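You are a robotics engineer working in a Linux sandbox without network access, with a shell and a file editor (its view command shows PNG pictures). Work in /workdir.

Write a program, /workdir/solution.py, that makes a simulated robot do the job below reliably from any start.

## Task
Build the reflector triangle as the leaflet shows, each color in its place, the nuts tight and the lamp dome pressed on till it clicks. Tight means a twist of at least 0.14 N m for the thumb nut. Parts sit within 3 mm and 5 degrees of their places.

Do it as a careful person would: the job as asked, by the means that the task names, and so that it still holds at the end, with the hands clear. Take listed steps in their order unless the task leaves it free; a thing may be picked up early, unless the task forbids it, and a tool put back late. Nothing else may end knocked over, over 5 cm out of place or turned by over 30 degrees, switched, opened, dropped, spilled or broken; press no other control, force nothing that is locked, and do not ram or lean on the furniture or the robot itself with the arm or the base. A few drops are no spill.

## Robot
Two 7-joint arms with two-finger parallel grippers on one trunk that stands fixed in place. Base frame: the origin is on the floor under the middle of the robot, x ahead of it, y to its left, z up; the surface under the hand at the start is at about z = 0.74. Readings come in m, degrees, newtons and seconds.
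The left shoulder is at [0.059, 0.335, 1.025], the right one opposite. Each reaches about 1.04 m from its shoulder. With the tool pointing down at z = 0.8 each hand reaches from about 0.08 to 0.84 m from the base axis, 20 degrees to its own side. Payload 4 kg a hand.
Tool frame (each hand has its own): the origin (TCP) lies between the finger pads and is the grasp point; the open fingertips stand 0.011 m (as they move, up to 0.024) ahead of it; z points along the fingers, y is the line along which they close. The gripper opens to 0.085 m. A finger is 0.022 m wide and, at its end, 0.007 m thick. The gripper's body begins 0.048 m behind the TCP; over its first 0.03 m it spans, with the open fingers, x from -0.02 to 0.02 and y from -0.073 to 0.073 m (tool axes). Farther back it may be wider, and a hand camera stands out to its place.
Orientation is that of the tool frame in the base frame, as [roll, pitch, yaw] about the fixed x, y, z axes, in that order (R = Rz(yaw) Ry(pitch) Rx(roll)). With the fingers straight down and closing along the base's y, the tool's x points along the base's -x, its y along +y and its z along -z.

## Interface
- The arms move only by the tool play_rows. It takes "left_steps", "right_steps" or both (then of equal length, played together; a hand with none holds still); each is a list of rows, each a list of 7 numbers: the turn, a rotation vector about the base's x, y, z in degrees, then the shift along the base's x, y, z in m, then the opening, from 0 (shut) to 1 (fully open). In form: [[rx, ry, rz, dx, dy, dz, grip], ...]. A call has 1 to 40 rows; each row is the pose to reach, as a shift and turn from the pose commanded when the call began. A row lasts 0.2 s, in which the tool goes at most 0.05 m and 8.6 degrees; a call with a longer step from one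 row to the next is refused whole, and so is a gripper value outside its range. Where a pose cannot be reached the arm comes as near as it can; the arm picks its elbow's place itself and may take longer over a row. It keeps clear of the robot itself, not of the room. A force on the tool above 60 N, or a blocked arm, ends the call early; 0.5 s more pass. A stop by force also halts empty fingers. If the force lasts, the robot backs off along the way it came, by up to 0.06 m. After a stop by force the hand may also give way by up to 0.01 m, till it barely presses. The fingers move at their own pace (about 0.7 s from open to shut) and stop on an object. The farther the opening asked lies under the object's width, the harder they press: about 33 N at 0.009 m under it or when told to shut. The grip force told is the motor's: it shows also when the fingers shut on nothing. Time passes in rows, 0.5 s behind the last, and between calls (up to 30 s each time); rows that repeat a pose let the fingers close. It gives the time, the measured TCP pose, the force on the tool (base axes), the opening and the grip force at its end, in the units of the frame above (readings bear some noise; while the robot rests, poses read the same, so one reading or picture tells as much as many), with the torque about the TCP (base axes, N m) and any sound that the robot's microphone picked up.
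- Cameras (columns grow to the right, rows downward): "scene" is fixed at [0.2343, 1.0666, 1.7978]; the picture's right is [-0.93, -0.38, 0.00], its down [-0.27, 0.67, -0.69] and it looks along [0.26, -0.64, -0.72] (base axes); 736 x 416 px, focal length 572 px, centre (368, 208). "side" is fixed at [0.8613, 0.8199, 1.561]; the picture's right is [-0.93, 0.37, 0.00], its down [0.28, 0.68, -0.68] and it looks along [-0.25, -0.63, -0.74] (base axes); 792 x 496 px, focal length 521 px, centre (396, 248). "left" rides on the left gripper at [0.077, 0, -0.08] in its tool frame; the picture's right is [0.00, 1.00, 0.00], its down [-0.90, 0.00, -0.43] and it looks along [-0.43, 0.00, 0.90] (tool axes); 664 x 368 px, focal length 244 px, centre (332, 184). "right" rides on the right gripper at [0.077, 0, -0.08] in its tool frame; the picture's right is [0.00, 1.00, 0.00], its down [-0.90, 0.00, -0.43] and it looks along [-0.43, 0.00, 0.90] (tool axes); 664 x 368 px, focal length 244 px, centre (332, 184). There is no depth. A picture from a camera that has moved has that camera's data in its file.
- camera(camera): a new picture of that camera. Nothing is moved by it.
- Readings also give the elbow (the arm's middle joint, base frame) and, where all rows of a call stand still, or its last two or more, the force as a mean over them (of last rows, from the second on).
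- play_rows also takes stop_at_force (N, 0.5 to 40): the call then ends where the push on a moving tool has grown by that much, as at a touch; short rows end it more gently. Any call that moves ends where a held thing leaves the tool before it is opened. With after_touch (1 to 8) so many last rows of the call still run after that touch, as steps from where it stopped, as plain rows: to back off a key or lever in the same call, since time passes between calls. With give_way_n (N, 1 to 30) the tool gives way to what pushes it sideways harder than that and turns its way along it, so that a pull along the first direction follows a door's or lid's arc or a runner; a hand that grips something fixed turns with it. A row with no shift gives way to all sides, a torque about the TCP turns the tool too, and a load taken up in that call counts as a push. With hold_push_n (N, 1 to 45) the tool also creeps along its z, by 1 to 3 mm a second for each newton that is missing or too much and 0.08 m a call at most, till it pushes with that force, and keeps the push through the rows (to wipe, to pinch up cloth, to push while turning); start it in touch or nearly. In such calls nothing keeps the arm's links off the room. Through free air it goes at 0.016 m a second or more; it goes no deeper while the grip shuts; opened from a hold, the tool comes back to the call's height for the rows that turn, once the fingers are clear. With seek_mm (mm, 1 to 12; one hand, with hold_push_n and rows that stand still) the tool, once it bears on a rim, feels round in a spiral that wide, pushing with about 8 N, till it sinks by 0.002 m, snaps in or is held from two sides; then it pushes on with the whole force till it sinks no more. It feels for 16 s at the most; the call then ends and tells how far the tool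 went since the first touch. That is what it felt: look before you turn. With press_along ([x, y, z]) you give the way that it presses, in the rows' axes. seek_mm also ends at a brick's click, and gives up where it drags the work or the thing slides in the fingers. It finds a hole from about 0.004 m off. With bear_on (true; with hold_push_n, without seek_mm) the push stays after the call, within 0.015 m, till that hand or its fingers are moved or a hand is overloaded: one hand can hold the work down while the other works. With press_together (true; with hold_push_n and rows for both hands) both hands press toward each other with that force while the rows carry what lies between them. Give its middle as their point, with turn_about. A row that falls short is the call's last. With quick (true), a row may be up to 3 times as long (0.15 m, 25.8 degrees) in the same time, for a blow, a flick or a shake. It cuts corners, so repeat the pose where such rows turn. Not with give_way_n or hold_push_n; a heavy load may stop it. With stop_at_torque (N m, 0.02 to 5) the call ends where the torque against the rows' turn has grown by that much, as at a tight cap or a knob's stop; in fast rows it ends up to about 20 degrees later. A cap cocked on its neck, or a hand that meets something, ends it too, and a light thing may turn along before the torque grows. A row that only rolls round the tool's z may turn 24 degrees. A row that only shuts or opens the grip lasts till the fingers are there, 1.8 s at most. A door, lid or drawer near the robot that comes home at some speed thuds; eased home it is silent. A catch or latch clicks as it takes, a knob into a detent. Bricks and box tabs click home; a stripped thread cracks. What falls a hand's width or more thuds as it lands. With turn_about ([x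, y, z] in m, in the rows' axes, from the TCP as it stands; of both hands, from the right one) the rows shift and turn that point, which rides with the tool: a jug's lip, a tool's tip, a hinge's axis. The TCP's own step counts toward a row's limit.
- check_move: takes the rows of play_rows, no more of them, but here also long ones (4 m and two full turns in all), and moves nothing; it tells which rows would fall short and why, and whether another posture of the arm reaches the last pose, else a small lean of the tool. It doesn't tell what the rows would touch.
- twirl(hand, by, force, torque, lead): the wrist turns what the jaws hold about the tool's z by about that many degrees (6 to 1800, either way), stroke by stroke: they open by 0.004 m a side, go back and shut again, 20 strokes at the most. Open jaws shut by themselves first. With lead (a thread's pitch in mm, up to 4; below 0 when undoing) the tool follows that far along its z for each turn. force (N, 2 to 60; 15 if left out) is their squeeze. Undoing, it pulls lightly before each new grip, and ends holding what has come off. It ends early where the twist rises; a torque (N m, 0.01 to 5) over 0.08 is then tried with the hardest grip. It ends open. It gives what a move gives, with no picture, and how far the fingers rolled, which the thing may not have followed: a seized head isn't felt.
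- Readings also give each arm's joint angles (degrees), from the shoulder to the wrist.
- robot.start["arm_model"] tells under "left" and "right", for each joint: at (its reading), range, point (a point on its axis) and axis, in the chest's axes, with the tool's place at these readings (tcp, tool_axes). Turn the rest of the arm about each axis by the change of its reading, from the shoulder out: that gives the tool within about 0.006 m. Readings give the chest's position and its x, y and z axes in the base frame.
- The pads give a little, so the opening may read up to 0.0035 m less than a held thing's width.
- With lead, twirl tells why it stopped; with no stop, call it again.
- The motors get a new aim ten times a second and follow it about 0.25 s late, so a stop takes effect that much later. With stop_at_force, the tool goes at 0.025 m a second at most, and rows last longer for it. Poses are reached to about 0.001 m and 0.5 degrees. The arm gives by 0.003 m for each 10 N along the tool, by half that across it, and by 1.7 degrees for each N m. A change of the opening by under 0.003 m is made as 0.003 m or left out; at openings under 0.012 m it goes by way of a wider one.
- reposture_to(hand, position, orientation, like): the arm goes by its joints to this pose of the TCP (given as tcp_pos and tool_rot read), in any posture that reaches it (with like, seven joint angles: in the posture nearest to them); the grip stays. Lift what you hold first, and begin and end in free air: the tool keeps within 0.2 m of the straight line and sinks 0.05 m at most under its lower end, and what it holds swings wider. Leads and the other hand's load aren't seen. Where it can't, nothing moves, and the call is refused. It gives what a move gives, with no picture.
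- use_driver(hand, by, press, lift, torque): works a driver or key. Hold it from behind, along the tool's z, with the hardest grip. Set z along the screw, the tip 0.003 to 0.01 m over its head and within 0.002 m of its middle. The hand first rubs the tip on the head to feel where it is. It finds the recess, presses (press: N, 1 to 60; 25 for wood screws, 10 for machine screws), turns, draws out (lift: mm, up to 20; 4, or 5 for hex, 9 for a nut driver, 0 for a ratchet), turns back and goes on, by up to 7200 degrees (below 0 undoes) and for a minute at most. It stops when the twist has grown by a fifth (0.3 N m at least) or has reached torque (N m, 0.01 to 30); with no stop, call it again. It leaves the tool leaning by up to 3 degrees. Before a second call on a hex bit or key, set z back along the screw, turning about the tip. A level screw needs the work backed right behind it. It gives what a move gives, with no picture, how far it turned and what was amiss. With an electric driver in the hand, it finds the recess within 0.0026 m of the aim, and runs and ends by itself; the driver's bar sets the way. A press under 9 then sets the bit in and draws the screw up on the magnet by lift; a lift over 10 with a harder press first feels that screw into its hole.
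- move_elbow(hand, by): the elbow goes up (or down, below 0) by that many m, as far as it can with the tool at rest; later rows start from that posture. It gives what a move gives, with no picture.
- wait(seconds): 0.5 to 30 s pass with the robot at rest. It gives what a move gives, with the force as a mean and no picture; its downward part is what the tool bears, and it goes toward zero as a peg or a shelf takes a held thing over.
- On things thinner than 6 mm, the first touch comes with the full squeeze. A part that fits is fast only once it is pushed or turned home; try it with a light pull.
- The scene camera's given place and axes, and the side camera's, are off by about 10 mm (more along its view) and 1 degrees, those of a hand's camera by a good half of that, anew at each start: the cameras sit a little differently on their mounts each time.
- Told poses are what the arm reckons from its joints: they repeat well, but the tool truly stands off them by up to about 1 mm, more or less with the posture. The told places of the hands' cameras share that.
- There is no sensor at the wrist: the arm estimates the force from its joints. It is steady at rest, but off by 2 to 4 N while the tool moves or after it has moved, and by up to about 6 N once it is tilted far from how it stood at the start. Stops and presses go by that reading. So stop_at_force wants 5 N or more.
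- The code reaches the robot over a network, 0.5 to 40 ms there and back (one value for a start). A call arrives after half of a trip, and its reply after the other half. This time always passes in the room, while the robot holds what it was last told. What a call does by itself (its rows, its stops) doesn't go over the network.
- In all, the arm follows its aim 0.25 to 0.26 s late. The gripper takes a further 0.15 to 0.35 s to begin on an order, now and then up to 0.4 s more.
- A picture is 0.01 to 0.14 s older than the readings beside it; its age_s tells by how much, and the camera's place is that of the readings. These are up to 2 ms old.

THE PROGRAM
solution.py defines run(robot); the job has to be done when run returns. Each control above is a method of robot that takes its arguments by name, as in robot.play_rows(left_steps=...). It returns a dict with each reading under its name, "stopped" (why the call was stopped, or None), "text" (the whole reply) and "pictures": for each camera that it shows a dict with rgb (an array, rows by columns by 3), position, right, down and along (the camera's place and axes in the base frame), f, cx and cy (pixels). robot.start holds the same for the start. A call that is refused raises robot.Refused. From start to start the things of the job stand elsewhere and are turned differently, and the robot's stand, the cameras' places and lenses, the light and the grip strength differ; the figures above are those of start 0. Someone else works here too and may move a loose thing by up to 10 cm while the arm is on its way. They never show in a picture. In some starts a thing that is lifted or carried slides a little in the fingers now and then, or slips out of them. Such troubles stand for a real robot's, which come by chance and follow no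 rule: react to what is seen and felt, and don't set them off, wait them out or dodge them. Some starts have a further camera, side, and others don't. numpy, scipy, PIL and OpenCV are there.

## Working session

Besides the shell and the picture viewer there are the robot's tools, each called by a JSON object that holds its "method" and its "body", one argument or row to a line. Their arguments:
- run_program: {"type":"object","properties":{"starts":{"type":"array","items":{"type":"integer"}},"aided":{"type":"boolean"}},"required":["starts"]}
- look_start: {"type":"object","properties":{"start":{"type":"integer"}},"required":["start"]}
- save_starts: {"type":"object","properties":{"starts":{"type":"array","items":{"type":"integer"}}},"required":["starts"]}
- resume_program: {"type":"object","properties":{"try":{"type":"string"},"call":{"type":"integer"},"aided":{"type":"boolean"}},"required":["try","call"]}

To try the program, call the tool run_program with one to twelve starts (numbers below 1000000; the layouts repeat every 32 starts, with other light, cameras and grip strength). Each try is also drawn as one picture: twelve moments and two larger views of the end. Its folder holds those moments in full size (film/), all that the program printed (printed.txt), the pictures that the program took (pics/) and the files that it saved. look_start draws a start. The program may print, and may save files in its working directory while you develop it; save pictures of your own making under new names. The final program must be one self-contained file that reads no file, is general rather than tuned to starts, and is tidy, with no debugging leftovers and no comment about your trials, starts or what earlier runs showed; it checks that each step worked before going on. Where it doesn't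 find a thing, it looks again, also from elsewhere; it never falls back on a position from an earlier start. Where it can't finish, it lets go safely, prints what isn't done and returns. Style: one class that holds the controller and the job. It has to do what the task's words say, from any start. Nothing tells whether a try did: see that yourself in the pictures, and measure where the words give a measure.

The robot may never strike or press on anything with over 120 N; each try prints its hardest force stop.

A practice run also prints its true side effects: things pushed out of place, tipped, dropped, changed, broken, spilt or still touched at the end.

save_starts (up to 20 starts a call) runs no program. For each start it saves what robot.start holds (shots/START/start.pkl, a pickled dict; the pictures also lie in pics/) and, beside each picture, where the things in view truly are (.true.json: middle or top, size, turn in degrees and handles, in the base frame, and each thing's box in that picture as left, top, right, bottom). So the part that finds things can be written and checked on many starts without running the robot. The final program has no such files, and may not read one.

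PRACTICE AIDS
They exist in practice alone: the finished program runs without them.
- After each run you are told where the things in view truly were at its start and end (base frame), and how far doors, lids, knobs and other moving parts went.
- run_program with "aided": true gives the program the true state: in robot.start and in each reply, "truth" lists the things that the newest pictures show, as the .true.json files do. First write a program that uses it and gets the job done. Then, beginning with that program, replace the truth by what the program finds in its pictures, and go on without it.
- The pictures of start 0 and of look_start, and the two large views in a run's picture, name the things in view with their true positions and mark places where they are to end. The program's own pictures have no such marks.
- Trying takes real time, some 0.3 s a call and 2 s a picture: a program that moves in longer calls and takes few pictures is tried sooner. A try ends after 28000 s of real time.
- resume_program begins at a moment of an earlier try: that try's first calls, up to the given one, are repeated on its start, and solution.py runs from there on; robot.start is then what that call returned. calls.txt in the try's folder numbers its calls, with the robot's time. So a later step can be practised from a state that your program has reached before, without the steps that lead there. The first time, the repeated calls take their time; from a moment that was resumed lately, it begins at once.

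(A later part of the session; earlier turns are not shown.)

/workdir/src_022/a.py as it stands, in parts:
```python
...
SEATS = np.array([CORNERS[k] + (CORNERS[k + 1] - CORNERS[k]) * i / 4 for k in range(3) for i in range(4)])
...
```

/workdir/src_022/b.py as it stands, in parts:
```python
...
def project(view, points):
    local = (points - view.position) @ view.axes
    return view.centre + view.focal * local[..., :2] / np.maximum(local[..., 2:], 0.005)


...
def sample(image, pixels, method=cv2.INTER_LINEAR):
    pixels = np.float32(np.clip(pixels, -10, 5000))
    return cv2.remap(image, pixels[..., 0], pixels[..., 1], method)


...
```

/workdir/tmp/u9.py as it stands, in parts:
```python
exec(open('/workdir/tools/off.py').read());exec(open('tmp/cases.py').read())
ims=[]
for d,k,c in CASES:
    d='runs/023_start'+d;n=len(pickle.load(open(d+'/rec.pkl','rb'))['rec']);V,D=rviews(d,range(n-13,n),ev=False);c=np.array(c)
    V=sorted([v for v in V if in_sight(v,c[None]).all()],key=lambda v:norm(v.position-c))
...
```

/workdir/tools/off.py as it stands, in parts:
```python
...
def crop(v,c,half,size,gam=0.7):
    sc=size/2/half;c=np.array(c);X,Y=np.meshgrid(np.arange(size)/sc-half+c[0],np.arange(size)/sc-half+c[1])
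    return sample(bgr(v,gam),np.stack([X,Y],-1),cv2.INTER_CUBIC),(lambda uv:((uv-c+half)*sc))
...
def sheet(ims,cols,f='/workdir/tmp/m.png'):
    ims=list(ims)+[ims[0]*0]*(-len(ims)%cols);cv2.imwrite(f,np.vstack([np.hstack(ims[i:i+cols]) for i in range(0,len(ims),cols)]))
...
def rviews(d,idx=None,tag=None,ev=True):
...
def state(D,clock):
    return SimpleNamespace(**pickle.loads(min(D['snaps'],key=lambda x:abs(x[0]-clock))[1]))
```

```bash
cd /workdir; sed -n '/^def thing/,/^def fit(/p' src/b.py; cat > tmp/v1.py <<'E'
exec(open('/workdir/tools/off.py').read())
ims=[]
for d,idx in(('70',[32,33]),('64',[32,33]),('49',[51,52]),('70',[70,71])):
    V,D=rviews('runs/023_start'+d,idx,ev=True);v=V[1];s=state(D,v.clock)
    c=project(v,s.plate.origin[None])[0];im,m=crop(v,c,150,380,0.8);cv2.putText(im,f'{d} {v.tag} #{v.i}',(2,11),0,0.4,(255,255,0),1)
    pts=s.plate.origin+SEATS@s.plate.axes.T;print(d,np.round(sample(v.image,project(v,pts)[None])[0].max(1),2))
    ims.append(im)
sheet(ims,4)
E
python3 tmp/v1.py
```

```text
def thing(kind, origin, axes=np.eye(3)):
    return SimpleNamespace(kind=kind, origin=np.array(origin, float), axes=axes, support=0.0, score=0.0)


def tilt(body):
    return angle(body.axes[:, 2], UP)


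def beyond(plate, points):
    """How far the points lie outside a plate's outline."""
    flat = ((points - plate.origin) @ plate.axes)[..., :2]
    radius = norm(CORNERS[0])
    return np.maximum((flat @ -unit(CORNERS)[:, :2].T).max(-1) - radius / 2, norm(flat) - radius) - BORDER


def revolved(profile):
    return (profile[:, None, :1] * heading(np.arange(0, 360, 22.5)) + profile[:, None, 1:] * UP).reshape(-1, 3)


def surface(body):
    """Points on the edges of a body."""
    if body.kind in PARTS:
        points = [revolved(PARTS[body.kind].profile)]
    elif body.kind == "back":
        points = [PLATES["back"].points, SEATS] + [stud + revolved(MM * np.array([(3, 14), (3, 26)])) for stud in STUDS]
    else:
        points = [PLATES["back"].points, SEATS, revolved(COLLAR.profile)]
    return body.origin + np.vstack(points) @ body.axes.T


def plate_outline(view, plate):
    """The plate's outline in this view: points, and their normals in the picture."""
    shape = PLATES[plate.kind]
    points, normals = plate.origin + shape.points @ plate.axes.T, shape.normals @ plate.axes.T
    wall_seen = dot(view.told[0] - points, normals) > 0
    points = points - np.outer(wall_seen * shape.thickness, plate.axes[:, 2])
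    along = unit(project(view, points + 1e-4 * np.cross(plate.axes[:, 2], normals)) - project(view, points))
    return points, along[:, ::-1] * [-1, 1]


def section_outlines(view, profile, feet, axes, count):
    """Outlines of one convex turned section in many poses: points, and their normals in the picture."""
    radii, heights = profile.T
    feet, axes = feet[:, None], axes[:, None]
    sight = unit(feet + axes * heights.mean() - view.position)
    right = unit(np.cross(view.axes[:, 1], sight))
    ring = heading(np.arange(count) * 360 / count)
    normals = outward = ring[:, :1] * right + ring[:, 1:2] * np.cross(sight, right)
    for _ in range(2):
        axial = dot(normals, axes)[..., None]
        radial = normals - axial * axes
        widest = (axial * heights + norm(radial)[..., None] * radii).argmax(-1)
        points = feet + heights[widest][..., None] * axes + radii[widest][..., None] * unit(radial)
        ray = points - view.position
        normals = unit(outward - sight * (dot(ray, outward) / dot(ray, sight))[..., None])
    return evenly(view, points)


def evenly(view, corners):
    """Evenly spaced points round closed polygons, and their normals in the picture."""
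    pixels, count = project(view, corners), corners.shape[1]
    sides = np.roll(pixels, -1, 1) - pixels
    ends = np.cumsum(norm(sides), 1)
    marks = ends[:, -1:] * (np.arange(count) + 0.5) / count
    side = np.arange(len(corners))[:, None], (ends[:, None, :-1] < marks[..., None]).sum(-1)
    rest = ((ends[side] - marks) / (norm(sides[side]) + 1e-9))[..., None]
    return rest * corners[side] + (1 - rest) * np.roll(corners, -1, 1)[side], unit(sides[side])[..., ::-1] * [1, -1]


def part_outlines(view, kind, feet, axes, count):
    """For each section of a part in many poses: its outline, pixels inside it, and what the other section hides."""
    layers = []
    for colour, profile in PARTS[kind].sections:
        points, normals = section_outlines(view, profile, feet, axes, count)
        pixels = project(view, points)
        middle = pixels.mean(1, keepdims=True)
        inner = middle + (pixels - middle) * np.resize([0.85, 0.5, 0.75], count)[:, None]
        shown = np.ones(pixels.shape[:2], bool)
        layers.append(SimpleNamespace(colour=colour, points=points, normals=normals, pixels=pixels, inner=inner,
                                      edge_shown=shown, inner_shown=shown))
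    if len(layers) == 2:
        from_above = dot(view.position - feet, axes) > PARTS[kind].sections[0][1][-1, 1]
        for back, front, behind in ((*layers, from_above), (*layers[::-1], ~from_above)):
            def outside(pixels):
                return (pixels @ front.normals.swapaxes(1, 2) - dot(front.pixels, front.normals)[:, None]).max(-1) > 0.5
            back.inner_shown = outside(back.inner) | ~behind[:, None]
            back.edge_shown = outside(back.pixels) | (~behind[:, None] & (back.colour != front.colour))
    return layers


def outline(view, body):
    if body.kind in PLATES:
        return plate_outline(view, body)
    layers = part_outlines(view, body.kind, body.origin[None], body.axes[None, :, 2], 48)
    return (np.vstack([layer.points[layer.edge_shown] for layer in layers]),
            np.vstack([layer.normals[layer.edge_shown] for layer in layers]))


def fit(views, body, slack, reaches=(3, 2, 1.5)):
70 [0.27 0.28 0.28 0.29 0.29 0.23 0.27 0.35 0.   0.34 0.29 0.29]
64 [0.3  0.33 0.32 0.31 0.18 0.31 0.33 0.36 0.   0.38 0.3  0.32]
49 [0.27 0.28 0.26 0.26 1.16 0.22 0.26 0.3  0.   0.29 0.29 0.29]
70 [1.47 0.28 0.29 0.3  1.25 1.12 0.36 1.18 0.   1.64 0.31 0.28]
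```

View /workdir/tmp/m.png

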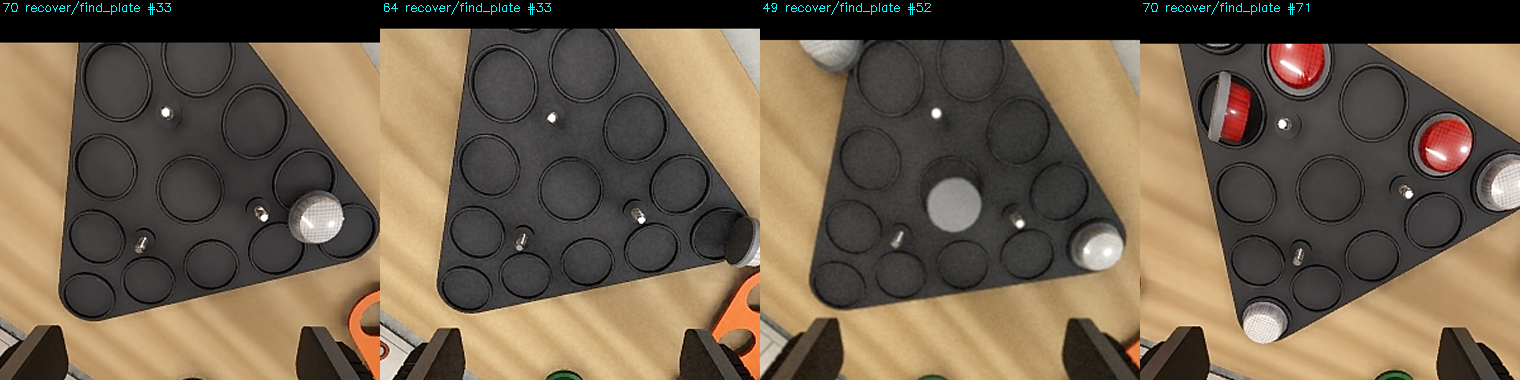

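```bash
cd /workdir && wc -l src/*.py
```

```text
tools/build.py dev STOPKIND MAXTROUBLES [rundir clock] | final ; src/dev.py wrapper logs to log.txt, rec.pkl(meta+snapshots)
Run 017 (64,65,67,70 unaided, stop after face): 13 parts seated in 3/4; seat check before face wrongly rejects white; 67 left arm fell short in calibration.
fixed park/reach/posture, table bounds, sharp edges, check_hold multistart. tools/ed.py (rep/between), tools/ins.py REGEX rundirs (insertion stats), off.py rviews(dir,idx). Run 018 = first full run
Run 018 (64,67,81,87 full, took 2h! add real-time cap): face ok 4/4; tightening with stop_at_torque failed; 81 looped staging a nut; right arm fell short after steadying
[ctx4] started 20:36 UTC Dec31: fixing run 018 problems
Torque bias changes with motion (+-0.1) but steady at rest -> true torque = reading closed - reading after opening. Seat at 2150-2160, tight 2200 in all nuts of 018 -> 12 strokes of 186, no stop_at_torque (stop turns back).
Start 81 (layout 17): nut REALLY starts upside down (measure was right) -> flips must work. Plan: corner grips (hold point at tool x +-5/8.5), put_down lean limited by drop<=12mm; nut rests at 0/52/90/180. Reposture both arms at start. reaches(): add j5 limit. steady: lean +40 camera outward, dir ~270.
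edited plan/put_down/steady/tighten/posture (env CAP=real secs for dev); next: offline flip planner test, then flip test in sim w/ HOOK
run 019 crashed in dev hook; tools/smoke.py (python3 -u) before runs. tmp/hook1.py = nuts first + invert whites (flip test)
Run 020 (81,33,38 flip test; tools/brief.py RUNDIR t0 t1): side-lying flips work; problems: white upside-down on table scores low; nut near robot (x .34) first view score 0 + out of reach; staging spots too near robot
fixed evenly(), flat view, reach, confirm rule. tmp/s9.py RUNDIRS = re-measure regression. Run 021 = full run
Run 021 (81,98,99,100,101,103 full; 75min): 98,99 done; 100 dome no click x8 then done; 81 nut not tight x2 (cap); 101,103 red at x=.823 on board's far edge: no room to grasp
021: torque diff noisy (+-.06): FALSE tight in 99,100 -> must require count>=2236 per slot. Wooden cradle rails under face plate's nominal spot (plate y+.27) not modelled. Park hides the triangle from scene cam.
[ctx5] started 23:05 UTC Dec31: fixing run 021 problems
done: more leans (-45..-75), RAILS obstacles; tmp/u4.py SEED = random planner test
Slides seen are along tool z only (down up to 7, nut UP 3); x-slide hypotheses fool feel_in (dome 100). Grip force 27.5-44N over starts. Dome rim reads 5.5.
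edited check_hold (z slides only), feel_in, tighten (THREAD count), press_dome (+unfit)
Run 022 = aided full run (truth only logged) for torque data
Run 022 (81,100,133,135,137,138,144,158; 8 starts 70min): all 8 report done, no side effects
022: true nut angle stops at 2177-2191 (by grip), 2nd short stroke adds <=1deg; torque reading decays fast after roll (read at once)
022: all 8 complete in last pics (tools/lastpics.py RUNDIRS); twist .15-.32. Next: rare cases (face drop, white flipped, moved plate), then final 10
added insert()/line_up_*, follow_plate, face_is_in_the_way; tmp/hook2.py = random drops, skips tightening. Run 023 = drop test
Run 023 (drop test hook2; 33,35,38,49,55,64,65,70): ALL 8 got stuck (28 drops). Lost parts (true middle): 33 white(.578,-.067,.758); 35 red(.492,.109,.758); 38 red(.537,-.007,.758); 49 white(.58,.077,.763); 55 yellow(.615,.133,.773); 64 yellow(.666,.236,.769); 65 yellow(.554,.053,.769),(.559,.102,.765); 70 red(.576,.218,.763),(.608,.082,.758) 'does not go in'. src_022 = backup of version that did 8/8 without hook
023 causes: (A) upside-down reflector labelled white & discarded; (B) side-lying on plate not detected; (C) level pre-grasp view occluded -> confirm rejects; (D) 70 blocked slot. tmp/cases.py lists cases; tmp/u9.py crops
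  174 src/a.py
  337 src/b.py
  114 src/c.py
   33 src/collect.py
  355 src/d.py
   76 src/dev.py
  472 src/e.py
 1561 total
```

```bash
cd /workdir && cat src/a.py src/b.py
```

```text
"""Builds the reflector triangle.

The order is the leaflet's: white, red and yellow reflectors, flasher, face plate, thumb nuts, lamp dome.
Everything is located with the hand cameras, which are first calibrated on the back plate.
Lengths are in metres and angles in degrees; the pose of a round part is its foot and its axis.
"""
from itertools import product
from types import SimpleNamespace

import cv2
import numpy as np
from scipy import ndimage
from scipy.optimize import least_squares
from scipy.spatial import cKDTree
from scipy.spatial.transform import Rotation

UP = np.array([0.0, 0.0, 1.0])
MM = 0.001


# ---------------------------------------------------------------- geometry

def norm(v):
    return np.linalg.norm(v, axis=-1)


def unit(v):
    return v / (norm(v)[..., None] + 1e-12)


def dot(a, b):
    return (a * b).sum(-1)


def heading(degrees):
    a = np.radians(degrees)
    return np.stack([np.cos(a), np.sin(a), 0 * a], -1)


def bearing(v):
    return np.degrees(np.arctan2(v[1], v[0]))


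def angle(a, b):
    return np.degrees(np.arccos(np.clip(dot(a, b), -1, 1)))


def turn(vector):
    return cv2.Rodrigues(np.radians(np.array(vector, float)))[0]


def turn_vector(matrix):
    return Rotation.from_matrix(matrix).as_rotvec(degrees=True)


def swing(a, b):
    """The least turn that takes direction a to direction b."""
    return turn(unit(np.cross(a, b)) * angle(a, b))


def tool_axes(yaw, lean=0.0):
    """Fingers down. At yaw 0 the camera is on the robot's side; a positive lean lowers the camera."""
    return turn(UP * yaw) @ turn([0, -lean, 0]) @ np.diag([-1.0, 1.0, -1.0])


def at_height(point, z):
    return np.array([point[0], point[1], z])


def grid(*axes):
    return np.stack(np.meshgrid(*axes, indexing="ij"), -1)


# ---------------------------------------------------------------- the gripper

FULL_OPENING = 0.085
UPPER_ARM, FOREARM, WRIST = 0.42, 0.314, 0.31
LEAN_LIMITS = (-80, 45)
PADS = 0.018
CAMERA = np.array([0.077, 0.0, -0.08])
CAMERA_AND_WRIST = MM * np.array([[[40, -45, -120], [100, 45, -68]], [[-34, -45, -105], [40, 45, -78]],
                                  [[-40, -45, -140], [40, 45, -105]], [[-48, -48, -360], [48, 48, -140]]])


def fingertip(opening):
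    """How far the fingertips stand ahead of the TCP."""
    return np.sqrt(0.057 ** 2 - (opening / 2 - 0.006) ** 2) - 0.033


def gripper_boxes(opening):
    """The fingers, knuckles and palm as boxes (two opposite corners each) in the tool frame."""
    finger = MM * np.array([[[-11, 0, -38], [11, 7, 0]],
                            [[-7.5, 7, -40], [7.5, 14.5, -6]],
                            [[-19, -1, -60], [19, 20, -42]],
                            [[-19, -6, -80], [19, 34, -50]]]) + [0, opening / 2, fingertip(opening)]
    palm = MM * np.array([[[-20, -45, -78], [20, 45, -48]]])
    return np.concatenate([finger, finger * [1, -1, 1], palm])


def hand_boxes(opening):
    return np.concatenate([gripper_boxes(opening), CAMERA_AND_WRIST])


def box_corners(boxes):
    return np.where(grid([0, 1], [0, 1], [0, 1]).reshape(8, 3), boxes[:, :1], boxes[:, 1:])


# ---------------------------------------------------------------- the kit

def round_part(width, hold, *sections):
    """A turned part: its width between the pads, the height at which it is held, and its convex sections
    from the foot up, each a colour and a profile of (radius, height). All in millimetres."""
    sections = [(colour, MM * np.array(profile)) for colour, profile in sections]
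    profile = np.vstack([profile for _, profile in sections])
    return SimpleNamespace(width=width * MM, hold=hold * MM, sections=sections, profile=profile,
                           radius=profile[:, 0].max(), height=profile[:, 1].max())


def reflector(colour):
    return round_part(29.2, 10.5, ("grey", [(18, 0), (18, 4)]), (colour, [(15.1, 4), (14.2, 14.8), (8.5, 17), (0, 18)]))


PARTS = {
    "white": reflector("pale"),
    "red": reflector("red"),
    "yellow": reflector("yellow"),
    "flasher": round_part(30.8, 11, ("green", [(20, 0), (20, 4)]), ("green", [(15.6, 4), (15.6, 14.7), (0, 18)])),
    "nut": round_part(22, 10, ("dark", [(6, 0), (6, 6.5)]), ("dark", [(11, 6.5), (11, 15.5)])),
    "dome": round_part(48.8, 7, ("red", [(23.6, 0), (23.9, 7.5), (23.4, 12.6), (21.5, 16.1), (18.5, 18.7),
                                         (14.3, 20.5), (0, 22.2)])),
}

CORNERS = 0.1155 * heading(np.array([0.0, 120.0, 240.0, 0.0]))
SEATS = np.array([CORNERS[k] + (CORNERS[k + 1] - CORNERS[k]) * i / 4 for k in range(3) for i in range(4)])
SEAT_COLOURS = ["white", "red", "yellow", "red"] * 3
STUDS = 0.048 * heading(np.array([0.0, 120.0, 240.0]))
BORDER = 0.025


def plate_shape(thickness, colour, contrast, hole_radius=0.0):
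    """A triangular plate: points of its top face's edges with their outward normals. The contrast weighs
    red, green and blue so that the plate is darker than what lies around it."""
    points, normals = [], []
    for k in range(3):
        bend = heading(120 * k + np.linspace(-55, 55, 16))
        side = np.tile(heading(120.0 * k + 60), (44, 1))
        points += [CORNERS[k] + BORDER * bend, np.linspace(CORNERS[k], CORNERS[k + 1], 44) + BORDER * side]
        normals += [bend, side]
    if hole_radius:
        ring = heading(np.arange(0.0, 360, 20))
        points += [seat + hole_radius * ring for seat in SEATS]
        normals += [-ring] * len(SEATS)
    return SimpleNamespace(points=np.vstack(points), normals=np.vstack(normals), thickness=thickness,
                           colour=colour, contrast=np.float32(contrast))


PLATES = {
    "back": plate_shape(0.005, "dark", [0.4, 0.5, 0.1]),
    "face": plate_shape(0.003, "orange", [-1, 0.5, 0.5], hole_radius=0.0164),
    "fitted face": plate_shape(0.003, "orange", [-1, 0.5, 0.5]),
}
COLLAR = round_part(42.8, 9, ("orange", [(21, 0), (21, 14)]))
FACE_HEIGHT = 0.009


def make_slots():
    """Where each part goes, from the back plate's top and in the leaflet's order. A part sinks by `depth`
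    into its place if it is no more than `play` off."""
    table = [(kind, seat, 4, 1.2) for kind in ("white", "red", "yellow")
             for seat, colour in zip(SEATS, SEAT_COLOURS) if colour == kind]
    table += [("flasher", 0 * UP, 4, 1.0), ("face", FACE_HEIGHT * UP, 20, 0.6)]
    table += [("nut", stud + 0.015 * UP, 9, 0.7) for stud in STUDS] + [("dome", 0.016 * UP, 5.5, 0.5)]
    return [SimpleNamespace(kind=kind, offset=offset, depth=depth * MM, play=play * MM, filled=False, turned=0,
                            fast=kind not in ("nut", "dome")) for kind, offset, depth, play in table]


# ---------------------------------------------------------------- pictures

def make_view(picture, mount):
    axes = Rotation.from_matrix(np.array([picture["right"], picture["down"], picture["along"]]).T).as_matrix()
    view = SimpleNamespace(rgb=np.float32(picture["rgb"]), centre=np.array([picture["cx"], picture["cy"]]) - 0.5,
                           told=(np.array(picture["position"]), axes, picture["f"]))
    view.free = np.zeros(view.rgb.shape[:2], np.uint8)
    view.free[3:-3, 3:-3] = 1
    return remount(view, mount)


def remount(view, mount):
    """Corrects the told camera pose by the mount's turn, shift and focal length error."""
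    position, axes, focal = view.told
    view.position = position + axes @ mount[3:6]
    view.axes = axes @ turn(mount[:3])
    view.focal = focal * (1 + mount[6])
    return view


def project(view, points):
    local = (points - view.position) @ view.axes
    return view.centre + view.focal * local[..., :2] / np.maximum(local[..., 2:], 0.005)


def rays(view, pixels):
    flat = (pixels - view.centre) / view.focal
    return np.concatenate([flat, np.ones_like(flat[..., :1])], -1) @ view.axes.T


def sample(image, pixels, method=cv2.INTER_LINEAR):
    pixels = np.float32(np.clip(pixels, -10, 5000))
    return cv2.remap(image, pixels[..., 0], pixels[..., 1], method)


def in_sight(view, points):
    return sample(view.free, project(view, points)[None], cv2.INTER_NEAREST)[0] > 0


def hide(view, points):
    """Marks the convex body spanned by the points as blocking the view."""
    hull = cv2.convexHull(np.int32(np.round(project(view, points))))
    cv2.fillConvexPoly(view.free, hull, 0)
    cv2.polylines(view.free, [hull], True, 0, 5)


def ramp(value, zero, one):
    return np.clip((value - zero) / (one - zero), 0, 1)


def table_white(view):
    """The colour that this camera gives the bare table."""
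    spots = grid(np.arange(0.32, 0.82, 0.005), np.arange(-0.45, 0.7, 0.005), [0.74]).reshape(-1, 3)
    colours = sample(view.rgb, project(view, spots[in_sight(view, spots)])[None])[0]
    bright = colours[colours[:, 1] > 0.7 * np.percentile(colours[:, 1], 90)]
    blueness = bright[:, 2] / (bright[:, 0] + 1)
    return np.median(bright[blueness > 0.85 * np.percentile(blueness, 95)], axis=0)


EDGE_DIRECTIONS = 8
COLOURS = ["red", "orange", "yellow", "green", "pale", "grey", "dark", "wood", "table"]


def add_evidence(view, white):
    """Maps from -1 (against) to 1 (for): one for each direction of an edge, then one for each colour."""
    image = cv2.GaussianBlur(view.rgb, (0, 0), 1.0) / np.float32(white)
    r, g, b = np.moveaxis(image, -1, 0)
    value = np.maximum(np.maximum(r, g), b)
    saturation = (value - np.minimum(np.minimum(r, g), b)) / (value + 0.04)
    hue = (g - b) / np.maximum(r - b, 0.02)
    warm = r >= value
    neutral = ramp(saturation, 0.34, 0.2)
    colours = [warm * ramp(saturation, 0.25, 0.4) * ramp(hue, 0.26, 0.16),
               warm * ramp(saturation, 0.45, 0.6) * ramp(hue, 0.1, 0.18) * ramp(hue, 0.56, 0.48),
               warm * ramp(saturation, 0.56, 0.68) * ramp(hue, 0.48, 0.58),
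               ramp((g - r) / (g + 0.04), 0.1, 0.25),
               neutral * ramp(value, 0.35, 0.5),
               neutral * ramp(value, 0.15, 0.45) * ramp(value, 1.15, 0.85),
               ramp(saturation, 0.45, 0.3) * ramp(value, 0.6, 0.4),
               warm * ramp(saturation, 0.18, 0.3) * ramp(saturation, 0.7, 0.6) * ramp(hue, 0.35, 0.45),
               neutral * ramp(value, 0.55, 0.75)]
    dx, dy = cv2.Sobel(image, -1, 1, 0, scale=1 / 8), cv2.Sobel(image, -1, 0, 1, scale=1 / 8)
    xx, xy, yy = dot(dx, dx), dot(dx, dy), dot(dy, dy)
    soft = np.hypot(norm(cv2.GaussianBlur(dx, (0, 0), 3)), norm(cv2.GaussianBlur(dy, (0, 0), 3)))
    strong = ramp((np.sqrt(xx + yy) - 1.2 * soft) / (value + 0.3), 0.003, 0.016)
    edges = []
    for c, s, _ in np.float32(heading(np.arange(EDGE_DIRECTIONS) * 180 / EDGE_DIRECTIONS)):
        power = c * c * xx + 2 * c * s * xy + s * s * yy
        end = np.int32(np.round([2 * c, 2 * s]))
        crest = cv2.dilate(power, cv2.line(np.zeros((5, 5), np.uint8), 2 - end, 2 + end, 1))
        edges.append(strong * ramp(power / (xx + yy + 1e-9), 0.6, 0.85) * ramp(power / (crest + 1e-9), 0.3, 0.8))
    view.evidence = (2 * np.float32(edges + colours) - 1) * view.free
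    view.image = view.rgb / np.float32(white)


def colour_map(view, colour):
    return view.evidence[EDGE_DIRECTIONS + COLOURS.index(colour)]


def find_edges(view, points, normals, reach, contrast=None):
    """Searches up to `reach` pixels along each normal. Returns the edges' pixels and which were found."""
    pixels = project(view, points)
    steps = np.arange(-reach - 2, reach + 2.01, 0.25)
    lines = pixels[:, None] + steps[:, None] * normals[:, None]
    across = normals[:, None, ::-1] * [-1, 1]
    profiles = sum(sample(view.image, lines + k * across, cv2.INTER_CUBIC) for k in (-1, 0, 1)) / 3
    slopes = 4 * ndimage.gaussian_filter1d(profiles, 2.5, axis=1, order=1)
    strength = norm(slopes) if contrast is None else slopes @ contrast
    middle = strength[:, 8:-8]
    peaks = middle * (middle >= strength[:, 7:-9]) * (middle >= strength[:, 9:-7])
    best = (peaks * (1 - 0.4 * (steps[8:-8] / reach) ** 2)).argmax(1)
    edges = pixels + normals * steps[8:-8][best, None]
    unhidden = sample(view.free, edges[None], cv2.INTER_NEAREST)[0] > 0
    return edges, (peaks[np.arange(len(best)), best] > 0.018) & unhidden & in_sight(view, points)


# ---------------------------------------------------------------- outlines and fitting

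def thing(kind, origin, axes=np.eye(3)):
    return SimpleNamespace(kind=kind, origin=np.array(origin, float), axes=axes, support=0.0, score=0.0)


def tilt(body):
    return angle(body.axes[:, 2], UP)


def beyond(plate, points):
    """How far the points lie outside a plate's outline."""
    flat = ((points - plate.origin) @ plate.axes)[..., :2]
    radius = norm(CORNERS[0])
    return np.maximum((flat @ -unit(CORNERS)[:, :2].T).max(-1) - radius / 2, norm(flat) - radius) - BORDER


def revolved(profile):
    return (profile[:, None, :1] * heading(np.arange(0, 360, 22.5)) + profile[:, None, 1:] * UP).reshape(-1, 3)


def surface(body):
    """Points on the edges of a body."""
    if body.kind in PARTS:
        points = [revolved(PARTS[body.kind].profile)]
    elif body.kind == "back":
        points = [PLATES["back"].points, SEATS] + [stud + revolved(MM * np.array([(3, 14), (3, 26)])) for stud in STUDS]
    else:
        points = [PLATES["back"].points, SEATS, revolved(COLLAR.profile)]
    return body.origin + np.vstack(points) @ body.axes.T


def plate_outline(view, plate):
    """The plate's outline in this view: points, and their normals in the picture."""
    shape = PLATES[plate.kind]
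    points, normals = plate.origin + shape.points @ plate.axes.T, shape.normals @ plate.axes.T
    wall_seen = dot(view.told[0] - points, normals) > 0
    points = points - np.outer(wall_seen * shape.thickness, plate.axes[:, 2])
    along = unit(project(view, points + 1e-4 * np.cross(plate.axes[:, 2], normals)) - project(view, points))
    return points, along[:, ::-1] * [-1, 1]


def section_outlines(view, profile, feet, axes, count):
    """Outlines of one convex turned section in many poses: points, and their normals in the picture."""
    radii, heights = profile.T
    feet, axes = feet[:, None], axes[:, None]
    sight = unit(feet + axes * heights.mean() - view.position)
    right = unit(np.cross(view.axes[:, 1], sight))
    ring = heading(np.arange(count) * 360 / count)
    normals = outward = ring[:, :1] * right + ring[:, 1:2] * np.cross(sight, right)
    for _ in range(2):
        axial = dot(normals, axes)[..., None]
        radial = normals - axial * axes
        widest = (axial * heights + norm(radial)[..., None] * radii).argmax(-1)
        points = feet + heights[widest][..., None] * axes + radii[widest][..., None] * unit(radial)
        ray = points - view.position
        normals = unit(outward - sight * (dot(ray, outward) / dot(ray, sight))[..., None])
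    return evenly(view, points)


def evenly(view, corners):
    """Evenly spaced points round closed polygons, and their normals in the picture."""
    pixels, count = project(view, corners), corners.shape[1]
    sides = np.roll(pixels, -1, 1) - pixels
    ends = np.cumsum(norm(sides), 1)
    marks = ends[:, -1:] * (np.arange(count) + 0.5) / count
    side = np.arange(len(corners))[:, None], (ends[:, None, :-1] < marks[..., None]).sum(-1)
    rest = ((ends[side] - marks) / (norm(sides[side]) + 1e-9))[..., None]
    return rest * corners[side] + (1 - rest) * np.roll(corners, -1, 1)[side], unit(sides[side])[..., ::-1] * [1, -1]


def part_outlines(view, kind, feet, axes, count):
    """For each section of a part in many poses: its outline, pixels inside it, and what the other section hides."""
    layers = []
    for colour, profile in PARTS[kind].sections:
        points, normals = section_outlines(view, profile, feet, axes, count)
        pixels = project(view, points)
        middle = pixels.mean(1, keepdims=True)
        inner = middle + (pixels - middle) * np.resize([0.85, 0.5, 0.75], count)[:, None]
        shown = np.ones(pixels.shape[:2], bool)
        layers.append(SimpleNamespace(colour=colour, points=points, normals=normals, pixels=pixels, inner=inner,
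                                      edge_shown=shown, inner_shown=shown))
    if len(layers) == 2:
        from_above = dot(view.position - feet, axes) > PARTS[kind].sections[0][1][-1, 1]
        for back, front, behind in ((*layers, from_above), (*layers[::-1], ~from_above)):
            def outside(pixels):
                return (pixels @ front.normals.swapaxes(1, 2) - dot(front.pixels, front.normals)[:, None]).max(-1) > 0.5
            back.inner_shown = outside(back.inner) | ~behind[:, None]
            back.edge_shown = outside(back.pixels) | (~behind[:, None] & (back.colour != front.colour))
    return layers


def outline(view, body):
    if body.kind in PLATES:
        return plate_outline(view, body)
    layers = part_outlines(view, body.kind, body.origin[None], body.axes[None, :, 2], 48)
    return (np.vstack([layer.points[layer.edge_shown] for layer in layers]),
            np.vstack([layer.normals[layer.edge_shown] for layer in layers]))


def fit(views, body, slack, reaches=(3, 2, 1.5)):
    """Moves a body until its outline lies on the pictures' edges. `slack` is how far it may be off at first:
    along x, y, z in millimetres, then about x, y, z. The last view is trusted; the others may be shifted
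    a little. The result's support is the share of its outline that was found."""
    body = thing(body.kind, body.origin, body.axes)
    contrast = PLATES[body.kind].contrast if body.kind in PLATES else None
    prior = np.diag((np.r_[MM * np.array(slack[:3]), np.radians(slack[3:]), [0.5 * MM] * 3] + 1e-6) ** -2)
    moved = np.zeros(9)
    for reach in reaches:
        rows, misses, visible = [], [], 0
        for view in views:
            earlier = view is not views[-1]
            points, normals = outline(view, thing(body.kind, body.origin + earlier * moved[6:], body.axes))
            edges, found = find_edges(view, points, normals, reach, contrast)
            visible += in_sight(view, points).sum()
            pixels = project(view, points)
            slope = np.c_[view.focal * normals, -dot(normals, pixels - view.centre)] @ view.axes.T
            slope /= np.maximum((points - view.position) @ view.axes[:, 2:], 0.005)
            rows.append(np.c_[slope, np.cross(points - body.origin, slope), earlier * slope][found])
            misses.append(dot(edges - pixels, normals)[found])
        rows, misses, step = np.vstack(rows), np.concatenate(misses), np.zeros(9)
        for scale in (reach, reach / 2, reach / 3, reach / 3):
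            weighted = rows.T * 0.5 / (1 + ((misses - rows @ step) / scale) ** 2)
            step = np.linalg.solve(weighted @ rows + prior, weighted @ misses - prior @ moved)
        moved += step
        body.origin, body.axes = body.origin + step[:3], turn(np.degrees(step[3:6])) @ body.axes
        body.support = (abs(misses - rows @ step) < 0.9).sum() / max(visible, 20)
    return body


# ---------------------------------------------------------------- finding the plates, the board and the leaflet

def level_grid(z, cell):
    return grid(np.arange(0.15, 1.0, cell), np.arange(-0.6, 0.95, cell), [z])[:, :, 0]


def mosaic(views, colour, spots):
    """The evidence for a colour at each spot of a grid."""
    seen = sum(sample(np.float32(view.free), project(view, spots)) for view in views)
    return sum(sample(colour_map(view, colour), project(view, spots)) for view in views) / np.maximum(seen, 1)


def search_plate(views, kind, z):
    """The place and turn at which a triangle of the plate's colour best matches the pictures."""
    cell = 0.004
    spots = level_grid(z, cell)
    coloured = mosaic(views, PLATES[kind].colour, spots)
    offsets = grid(cell * np.arange(-40, 41), cell * np.arange(-40, 41), [0.0])[:, :, 0]
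    options = []
    for yaw in range(-60, 60, 4):
        outside = beyond(thing(kind, 0 * UP, turn(UP * yaw)), offsets)
        solid = (outside < 0) & (norm(offsets[:, :, None] - SEATS @ turn(-UP * yaw)).min(-1) > 0.018)
        around = (outside > 0) & (outside < 0.016)
        match = cv2.filter2D(coloured, -1, np.float32(solid / solid.sum() - 0.7 * around / around.sum()),
                             borderType=cv2.BORDER_CONSTANT)
        options.append((match.max(), yaw, spots.reshape(-1, 3)[match.argmax()]))
    _, yaw, spot = max(options, key=lambda option: option[0])
    return thing(kind, spot, turn(UP * yaw))


def find_board(views, plate):
    """The near right and far left corners of the wooden board's top."""
    spots = level_grid(plate.origin[2] - PLATES["back"].thickness, 0.002)
    gain = mosaic(views, "wood", spots) - mosaic(views, "pale", spots) - 0.3
    seed = np.array(np.unravel_index(norm(spots - plate.origin).argmin(), gain.shape))
    low, high = seed - 40, seed + 60
    for axis in (1, 0, 1, 0):
        running = np.cumsum(np.moveaxis(gain, axis, 0)[:, low[1 - axis]:high[1 - axis]].sum(1))
        low[axis], high[axis] = running[:seed[axis]].argmin(), seed[axis] + running[seed[axis]:].argmax()
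    return np.array([spots[tuple(low)], spots[tuple(high)]]) + [MM, MM, 0]


def find_table(views, board):
    """The y of the table's right and left edges."""
    spots = grid(np.arange(0.35, 0.8, 0.01), np.arange(-0.7, 1.1, 0.004), [board[0, 2] - BOARD_THICKNESS])[:, :, 0]
    y = spots[0, :, 1]
    running = np.cumsum(np.where((y > board[0, 1]) & (y < board[1, 1]), 1, mosaic(views, "table", spots).mean(0) - 0.1))
    return y[running.argmin()], y[running.argmax()]


LEAFLET_SLOPE = np.array([0.5, 0.0, 0.866])
LEAFLET_HALF = np.array([0.0, 0.215, 0.0])
BOARD_THICKNESS = 0.009
# The ends of the rails on which the board holds the face plate ready, from the board's far left corner.
RAILS = MM * np.array([[[-249, -103, 8], [-129, -103, 8]], [[-249, -175, 8], [-129, -175, 8]],
                       [[-104, -159, 8], [-104, -119, 8]]])


def find_leaflet(views, board):
    """The middle of the foot of the leaflet behind the board, from the two orange pictures in its lowest row."""
    feet = grid([board[1, 0] + 0.008], np.arange(board[0, 1], board[1, 1], 0.002), [board[1, 2] - BOARD_THICKNESS])[0]
    spots = feet + np.arange(0.025, 0.075, 0.002)[:, None] * LEAFLET_SLOPE
    printed = np.maximum(mosaic(views, "orange", spots), mosaic(views, "red", spots)).mean(1) + 1
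    pictures = ramp(abs(abs(np.arange(-75, 76)) - 49), 22, 0)
    return feet[np.correlate(printed, pictures, "same").argmax(), 0]


def calibrate_mount(views, plate):
    """Finds a hand camera's mount, and the back plate, from views all round it. Also returns the least
    share of the plate's outline that agrees in any of the views."""
    def placed(x):
        return thing("back", plate.origin + x[7:10], turn(UP * x[10]) @ plate.axes)

    def misses(x):
        return [(dot(project(view, outline(remount(view, x[:7]), placed(x))[0]) - edges, normals) + x[11])[found]
                for view, normals, edges, found in matches]

    spread = np.array([1, 1, 1, 0.008, 0.008, 0.008, 0.002, 0.02, 0.02, 0.02, 5, 0.3])
    x = np.zeros(12)
    for reach in (16, 8, 3, 2, 2):
        matches = []
        for view in views:
            points, normals = outline(remount(view, x[:7]), placed(x))
            matches.append((view, normals, *find_edges(view, points, normals, reach, PLATES["back"].contrast)))
        x = least_squares(lambda x: np.concatenate(misses(x) + [x / spread]), x, loss="cauchy",
                          f_scale=reach / 3, x_scale=spread, max_nfev=12).x
    agreement = min((abs(miss) < 1.5).sum() / max(in_sight(view, outline(view, placed(x))[0]).sum(), 30)
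                    for view, miss in zip(views, misses(x)))
    return x[:7], placed(x), agreement
```

```bash
cd /workdir && cat src/c.py
```

```text
# ---------------------------------------------------------------- finding round parts

def spread_axes():
    """Directions all round, the first one up and the last one down."""
    rings = [(0, 1), (12, 6), (24, 12), (40, 12), (60, 16), (80, 20), (95, 20), (115, 18), (135, 12), (158, 8), (180, 1)]
    return np.array([turn(slant * heading(360.0 * i / count)) @ UP for slant, count in rings for i in range(count)])


ALL_AXES = spread_axes()


def middle(part):
    return part.origin + part.axes[:, 2] * PARTS[part.kind].height / 2


def posed(kind, centre, axis):
    return thing(kind, centre - axis * PARTS[kind].height / 2, swing(UP, unit(axis + [1e-6, 0, 0])))


def scan(view, kind, centres, axes, span, stride=2):
    """Slides a part, in each of many poses, up to `span` pixels over the picture. Returns for each pose
    its best score, from -1 to 1, and the pixel at which its centre then lies."""
    centres, axes = np.broadcast_arrays(np.atleast_2d(centres), np.atleast_2d(axes))
    layers = part_outlines(view, kind, centres - axes * PARTS[kind].height / 2, axes, 24)
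    edge_count = sum(layer.edge_shown.sum(1, keepdims=True) for layer in layers)
    inner_count = sum(layer.inner_shown.sum(1, keepdims=True) for layer in layers)
    probes = []
    for layer in layers:
        direction = np.round(np.arctan2(layer.normals[..., 1], layer.normals[..., 0]) * EDGE_DIRECTIONS / np.pi)
        colour = np.full(direction.shape, EDGE_DIRECTIONS + COLOURS.index(layer.colour))
        probes += [(layer.pixels, direction % EDGE_DIRECTIONS, 0.5 * layer.edge_shown / edge_count),
                   (layer.inner, colour, 0.35 * layer.inner_shown / inner_count),
                   (layer.pixels + 2.5 * layer.normals, colour, -0.15 * layer.edge_shown / edge_count)]
    pixels, maps, weights = (np.concatenate(column, 1) for column in zip(*probes))
    pixels, (_, height, width) = np.int32(np.round(pixels)), view.evidence.shape
    steps = np.arange(-span, span + 1, stride, dtype=np.int32)[:, None]
    columns = np.clip(pixels[:, None, :, 0] + steps, 0, width - 1)
    rows = (np.clip(pixels[:, None, :, 1] + steps, 0, height - 1) + np.int32(maps)[:, None] * height) * width
    values = view.evidence.take(columns[:, :, None] + rows[:, None]).reshape(len(axes), len(steps) ** 2, -1)
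    scores = (values @ np.float32(weights)[..., None])[..., 0]
    return scores.max(1), project(view, centres) + grid(steps[:, 0], steps[:, 0]).reshape(-1, 2)[scores.argmax(1)]


def score(views, part):
    return np.mean([scan(view, part.kind, middle(part), part.axes[:, 2], 2, 1)[0] for view in views])


def on_level(view, pixels, z):
    ray = rays(view, pixels)
    return view.position + ray * (z - view.position[2]) / np.minimum(ray[..., 2:], -0.05)


def detect(view, ground, allowed):
    """All round parts in a picture, roughly. `ground` gives the height under a point and `allowed` whether
    parts are looked for there."""
    height, width = view.free.shape
    spots = on_level(view, grid(np.arange(12, width, 24), np.arange(12, height, 24)).reshape(-1, 2), 0.758)
    spots = spots[in_sight(view, spots) & allowed(spots) & (norm(spots - view.position) < 0.5)]
    candidates = []
    for kind in PARTS if len(spots) else ():
        for axis in (UP, -UP) if kind in ("white", "flasher") else (UP,):
            scores, pixels = scan(view, kind, spots, axis, 12)
            for best in np.argsort(-scores)[:min(24, (scores > 0).sum())]:
                centre = on_level(view, pixels[best], 0.758)
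                z = ground(centre) + PARTS[kind].height / 2
                turned, places = scan(view, kind, on_level(view, pixels[best], z), ALL_AXES, 8)
                likely = np.r_[0, np.argsort(-turned)[:8]]
                turned, places = scan(view, kind, on_level(view, places[likely], z), ALL_AXES[likely], 2, 1)
                pick = (turned - 0.08 * (1 - ALL_AXES[likely, 2]) ** 0.3).argmax()
                part = posed(kind, on_level(view, places[pick], z), ALL_AXES[likely[pick]])
                part.score = turned[pick]
                candidates.append(part)
    parts = []
    for part in sorted(candidates, key=lambda part: -part.score):
        if part.score > 0.25 and allowed(middle(part)) and not any(overlap(part, other) for other in parts):
            parts.append(part)
    return parts


def overlap(a, b):
    return norm((middle(a) - middle(b))[:2]) < 0.7 * (PARTS[a.kind].radius + PARTS[b.kind].radius)


def lowest(kind, axis):
    """The height of a part's lowest point over its foot."""
    radii, heights = PARTS[kind].profile.T
    return (heights * axis[2] - radii * norm(axis[:2])).min()


def measure(views, part, ground):
    """The exact pose of a part from two or more pictures, however it lies."""
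    scans = [scan(view, part.kind, middle(part), ALL_AXES, 22) for view in views]
    options = []
    for index in [0, -1, *np.argsort(-sum(scores for scores, _ in scans))[:10]]:
        sights = [unit(rays(view, pixels[index])) for view, (_, pixels) in zip(views, scans)]
        across = [np.eye(3) - np.outer(sight, sight) for sight in sights]
        centre = np.linalg.solve(sum(across) + 0.003 * np.eye(3),
                                 sum(a @ view.position for a, view in zip(across, views)) + 0.003 * middle(part))
        guess = posed(part.kind, centre, ALL_AXES[index])
        level = len(options) < 2
        found = fit(views, guess, (3, 3, 3, 0, 0, 0) if level else (3, 3, 3, 10, 10, 10))
        under = ground(surface(found))
        gap = found.origin[2] + lowest(part.kind, found.axes[:, 2]) - (ground(middle(found)) if level else under.min())
        found.score = score(views, found) - 20 * max(-gap - 0.003, 0)
        resting = level and abs(gap) < 0.003
        if resting:
            sight = unit(middle(found) - views[-1].position)
            found.origin = found.origin - 0.9 * gap * sight * sight[2]
        unpropped = not level and abs(tilt(found) - 90) > 55 and np.ptp(under) < 0.002
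        bonus = 0.05 * resting + 0.03 * (level and index == 0) - 0.15 * unpropped
        options.append((found.score + 0.3 * found.support + bonus, found))
    return max(options, key=lambda option: option[0])[1]
```

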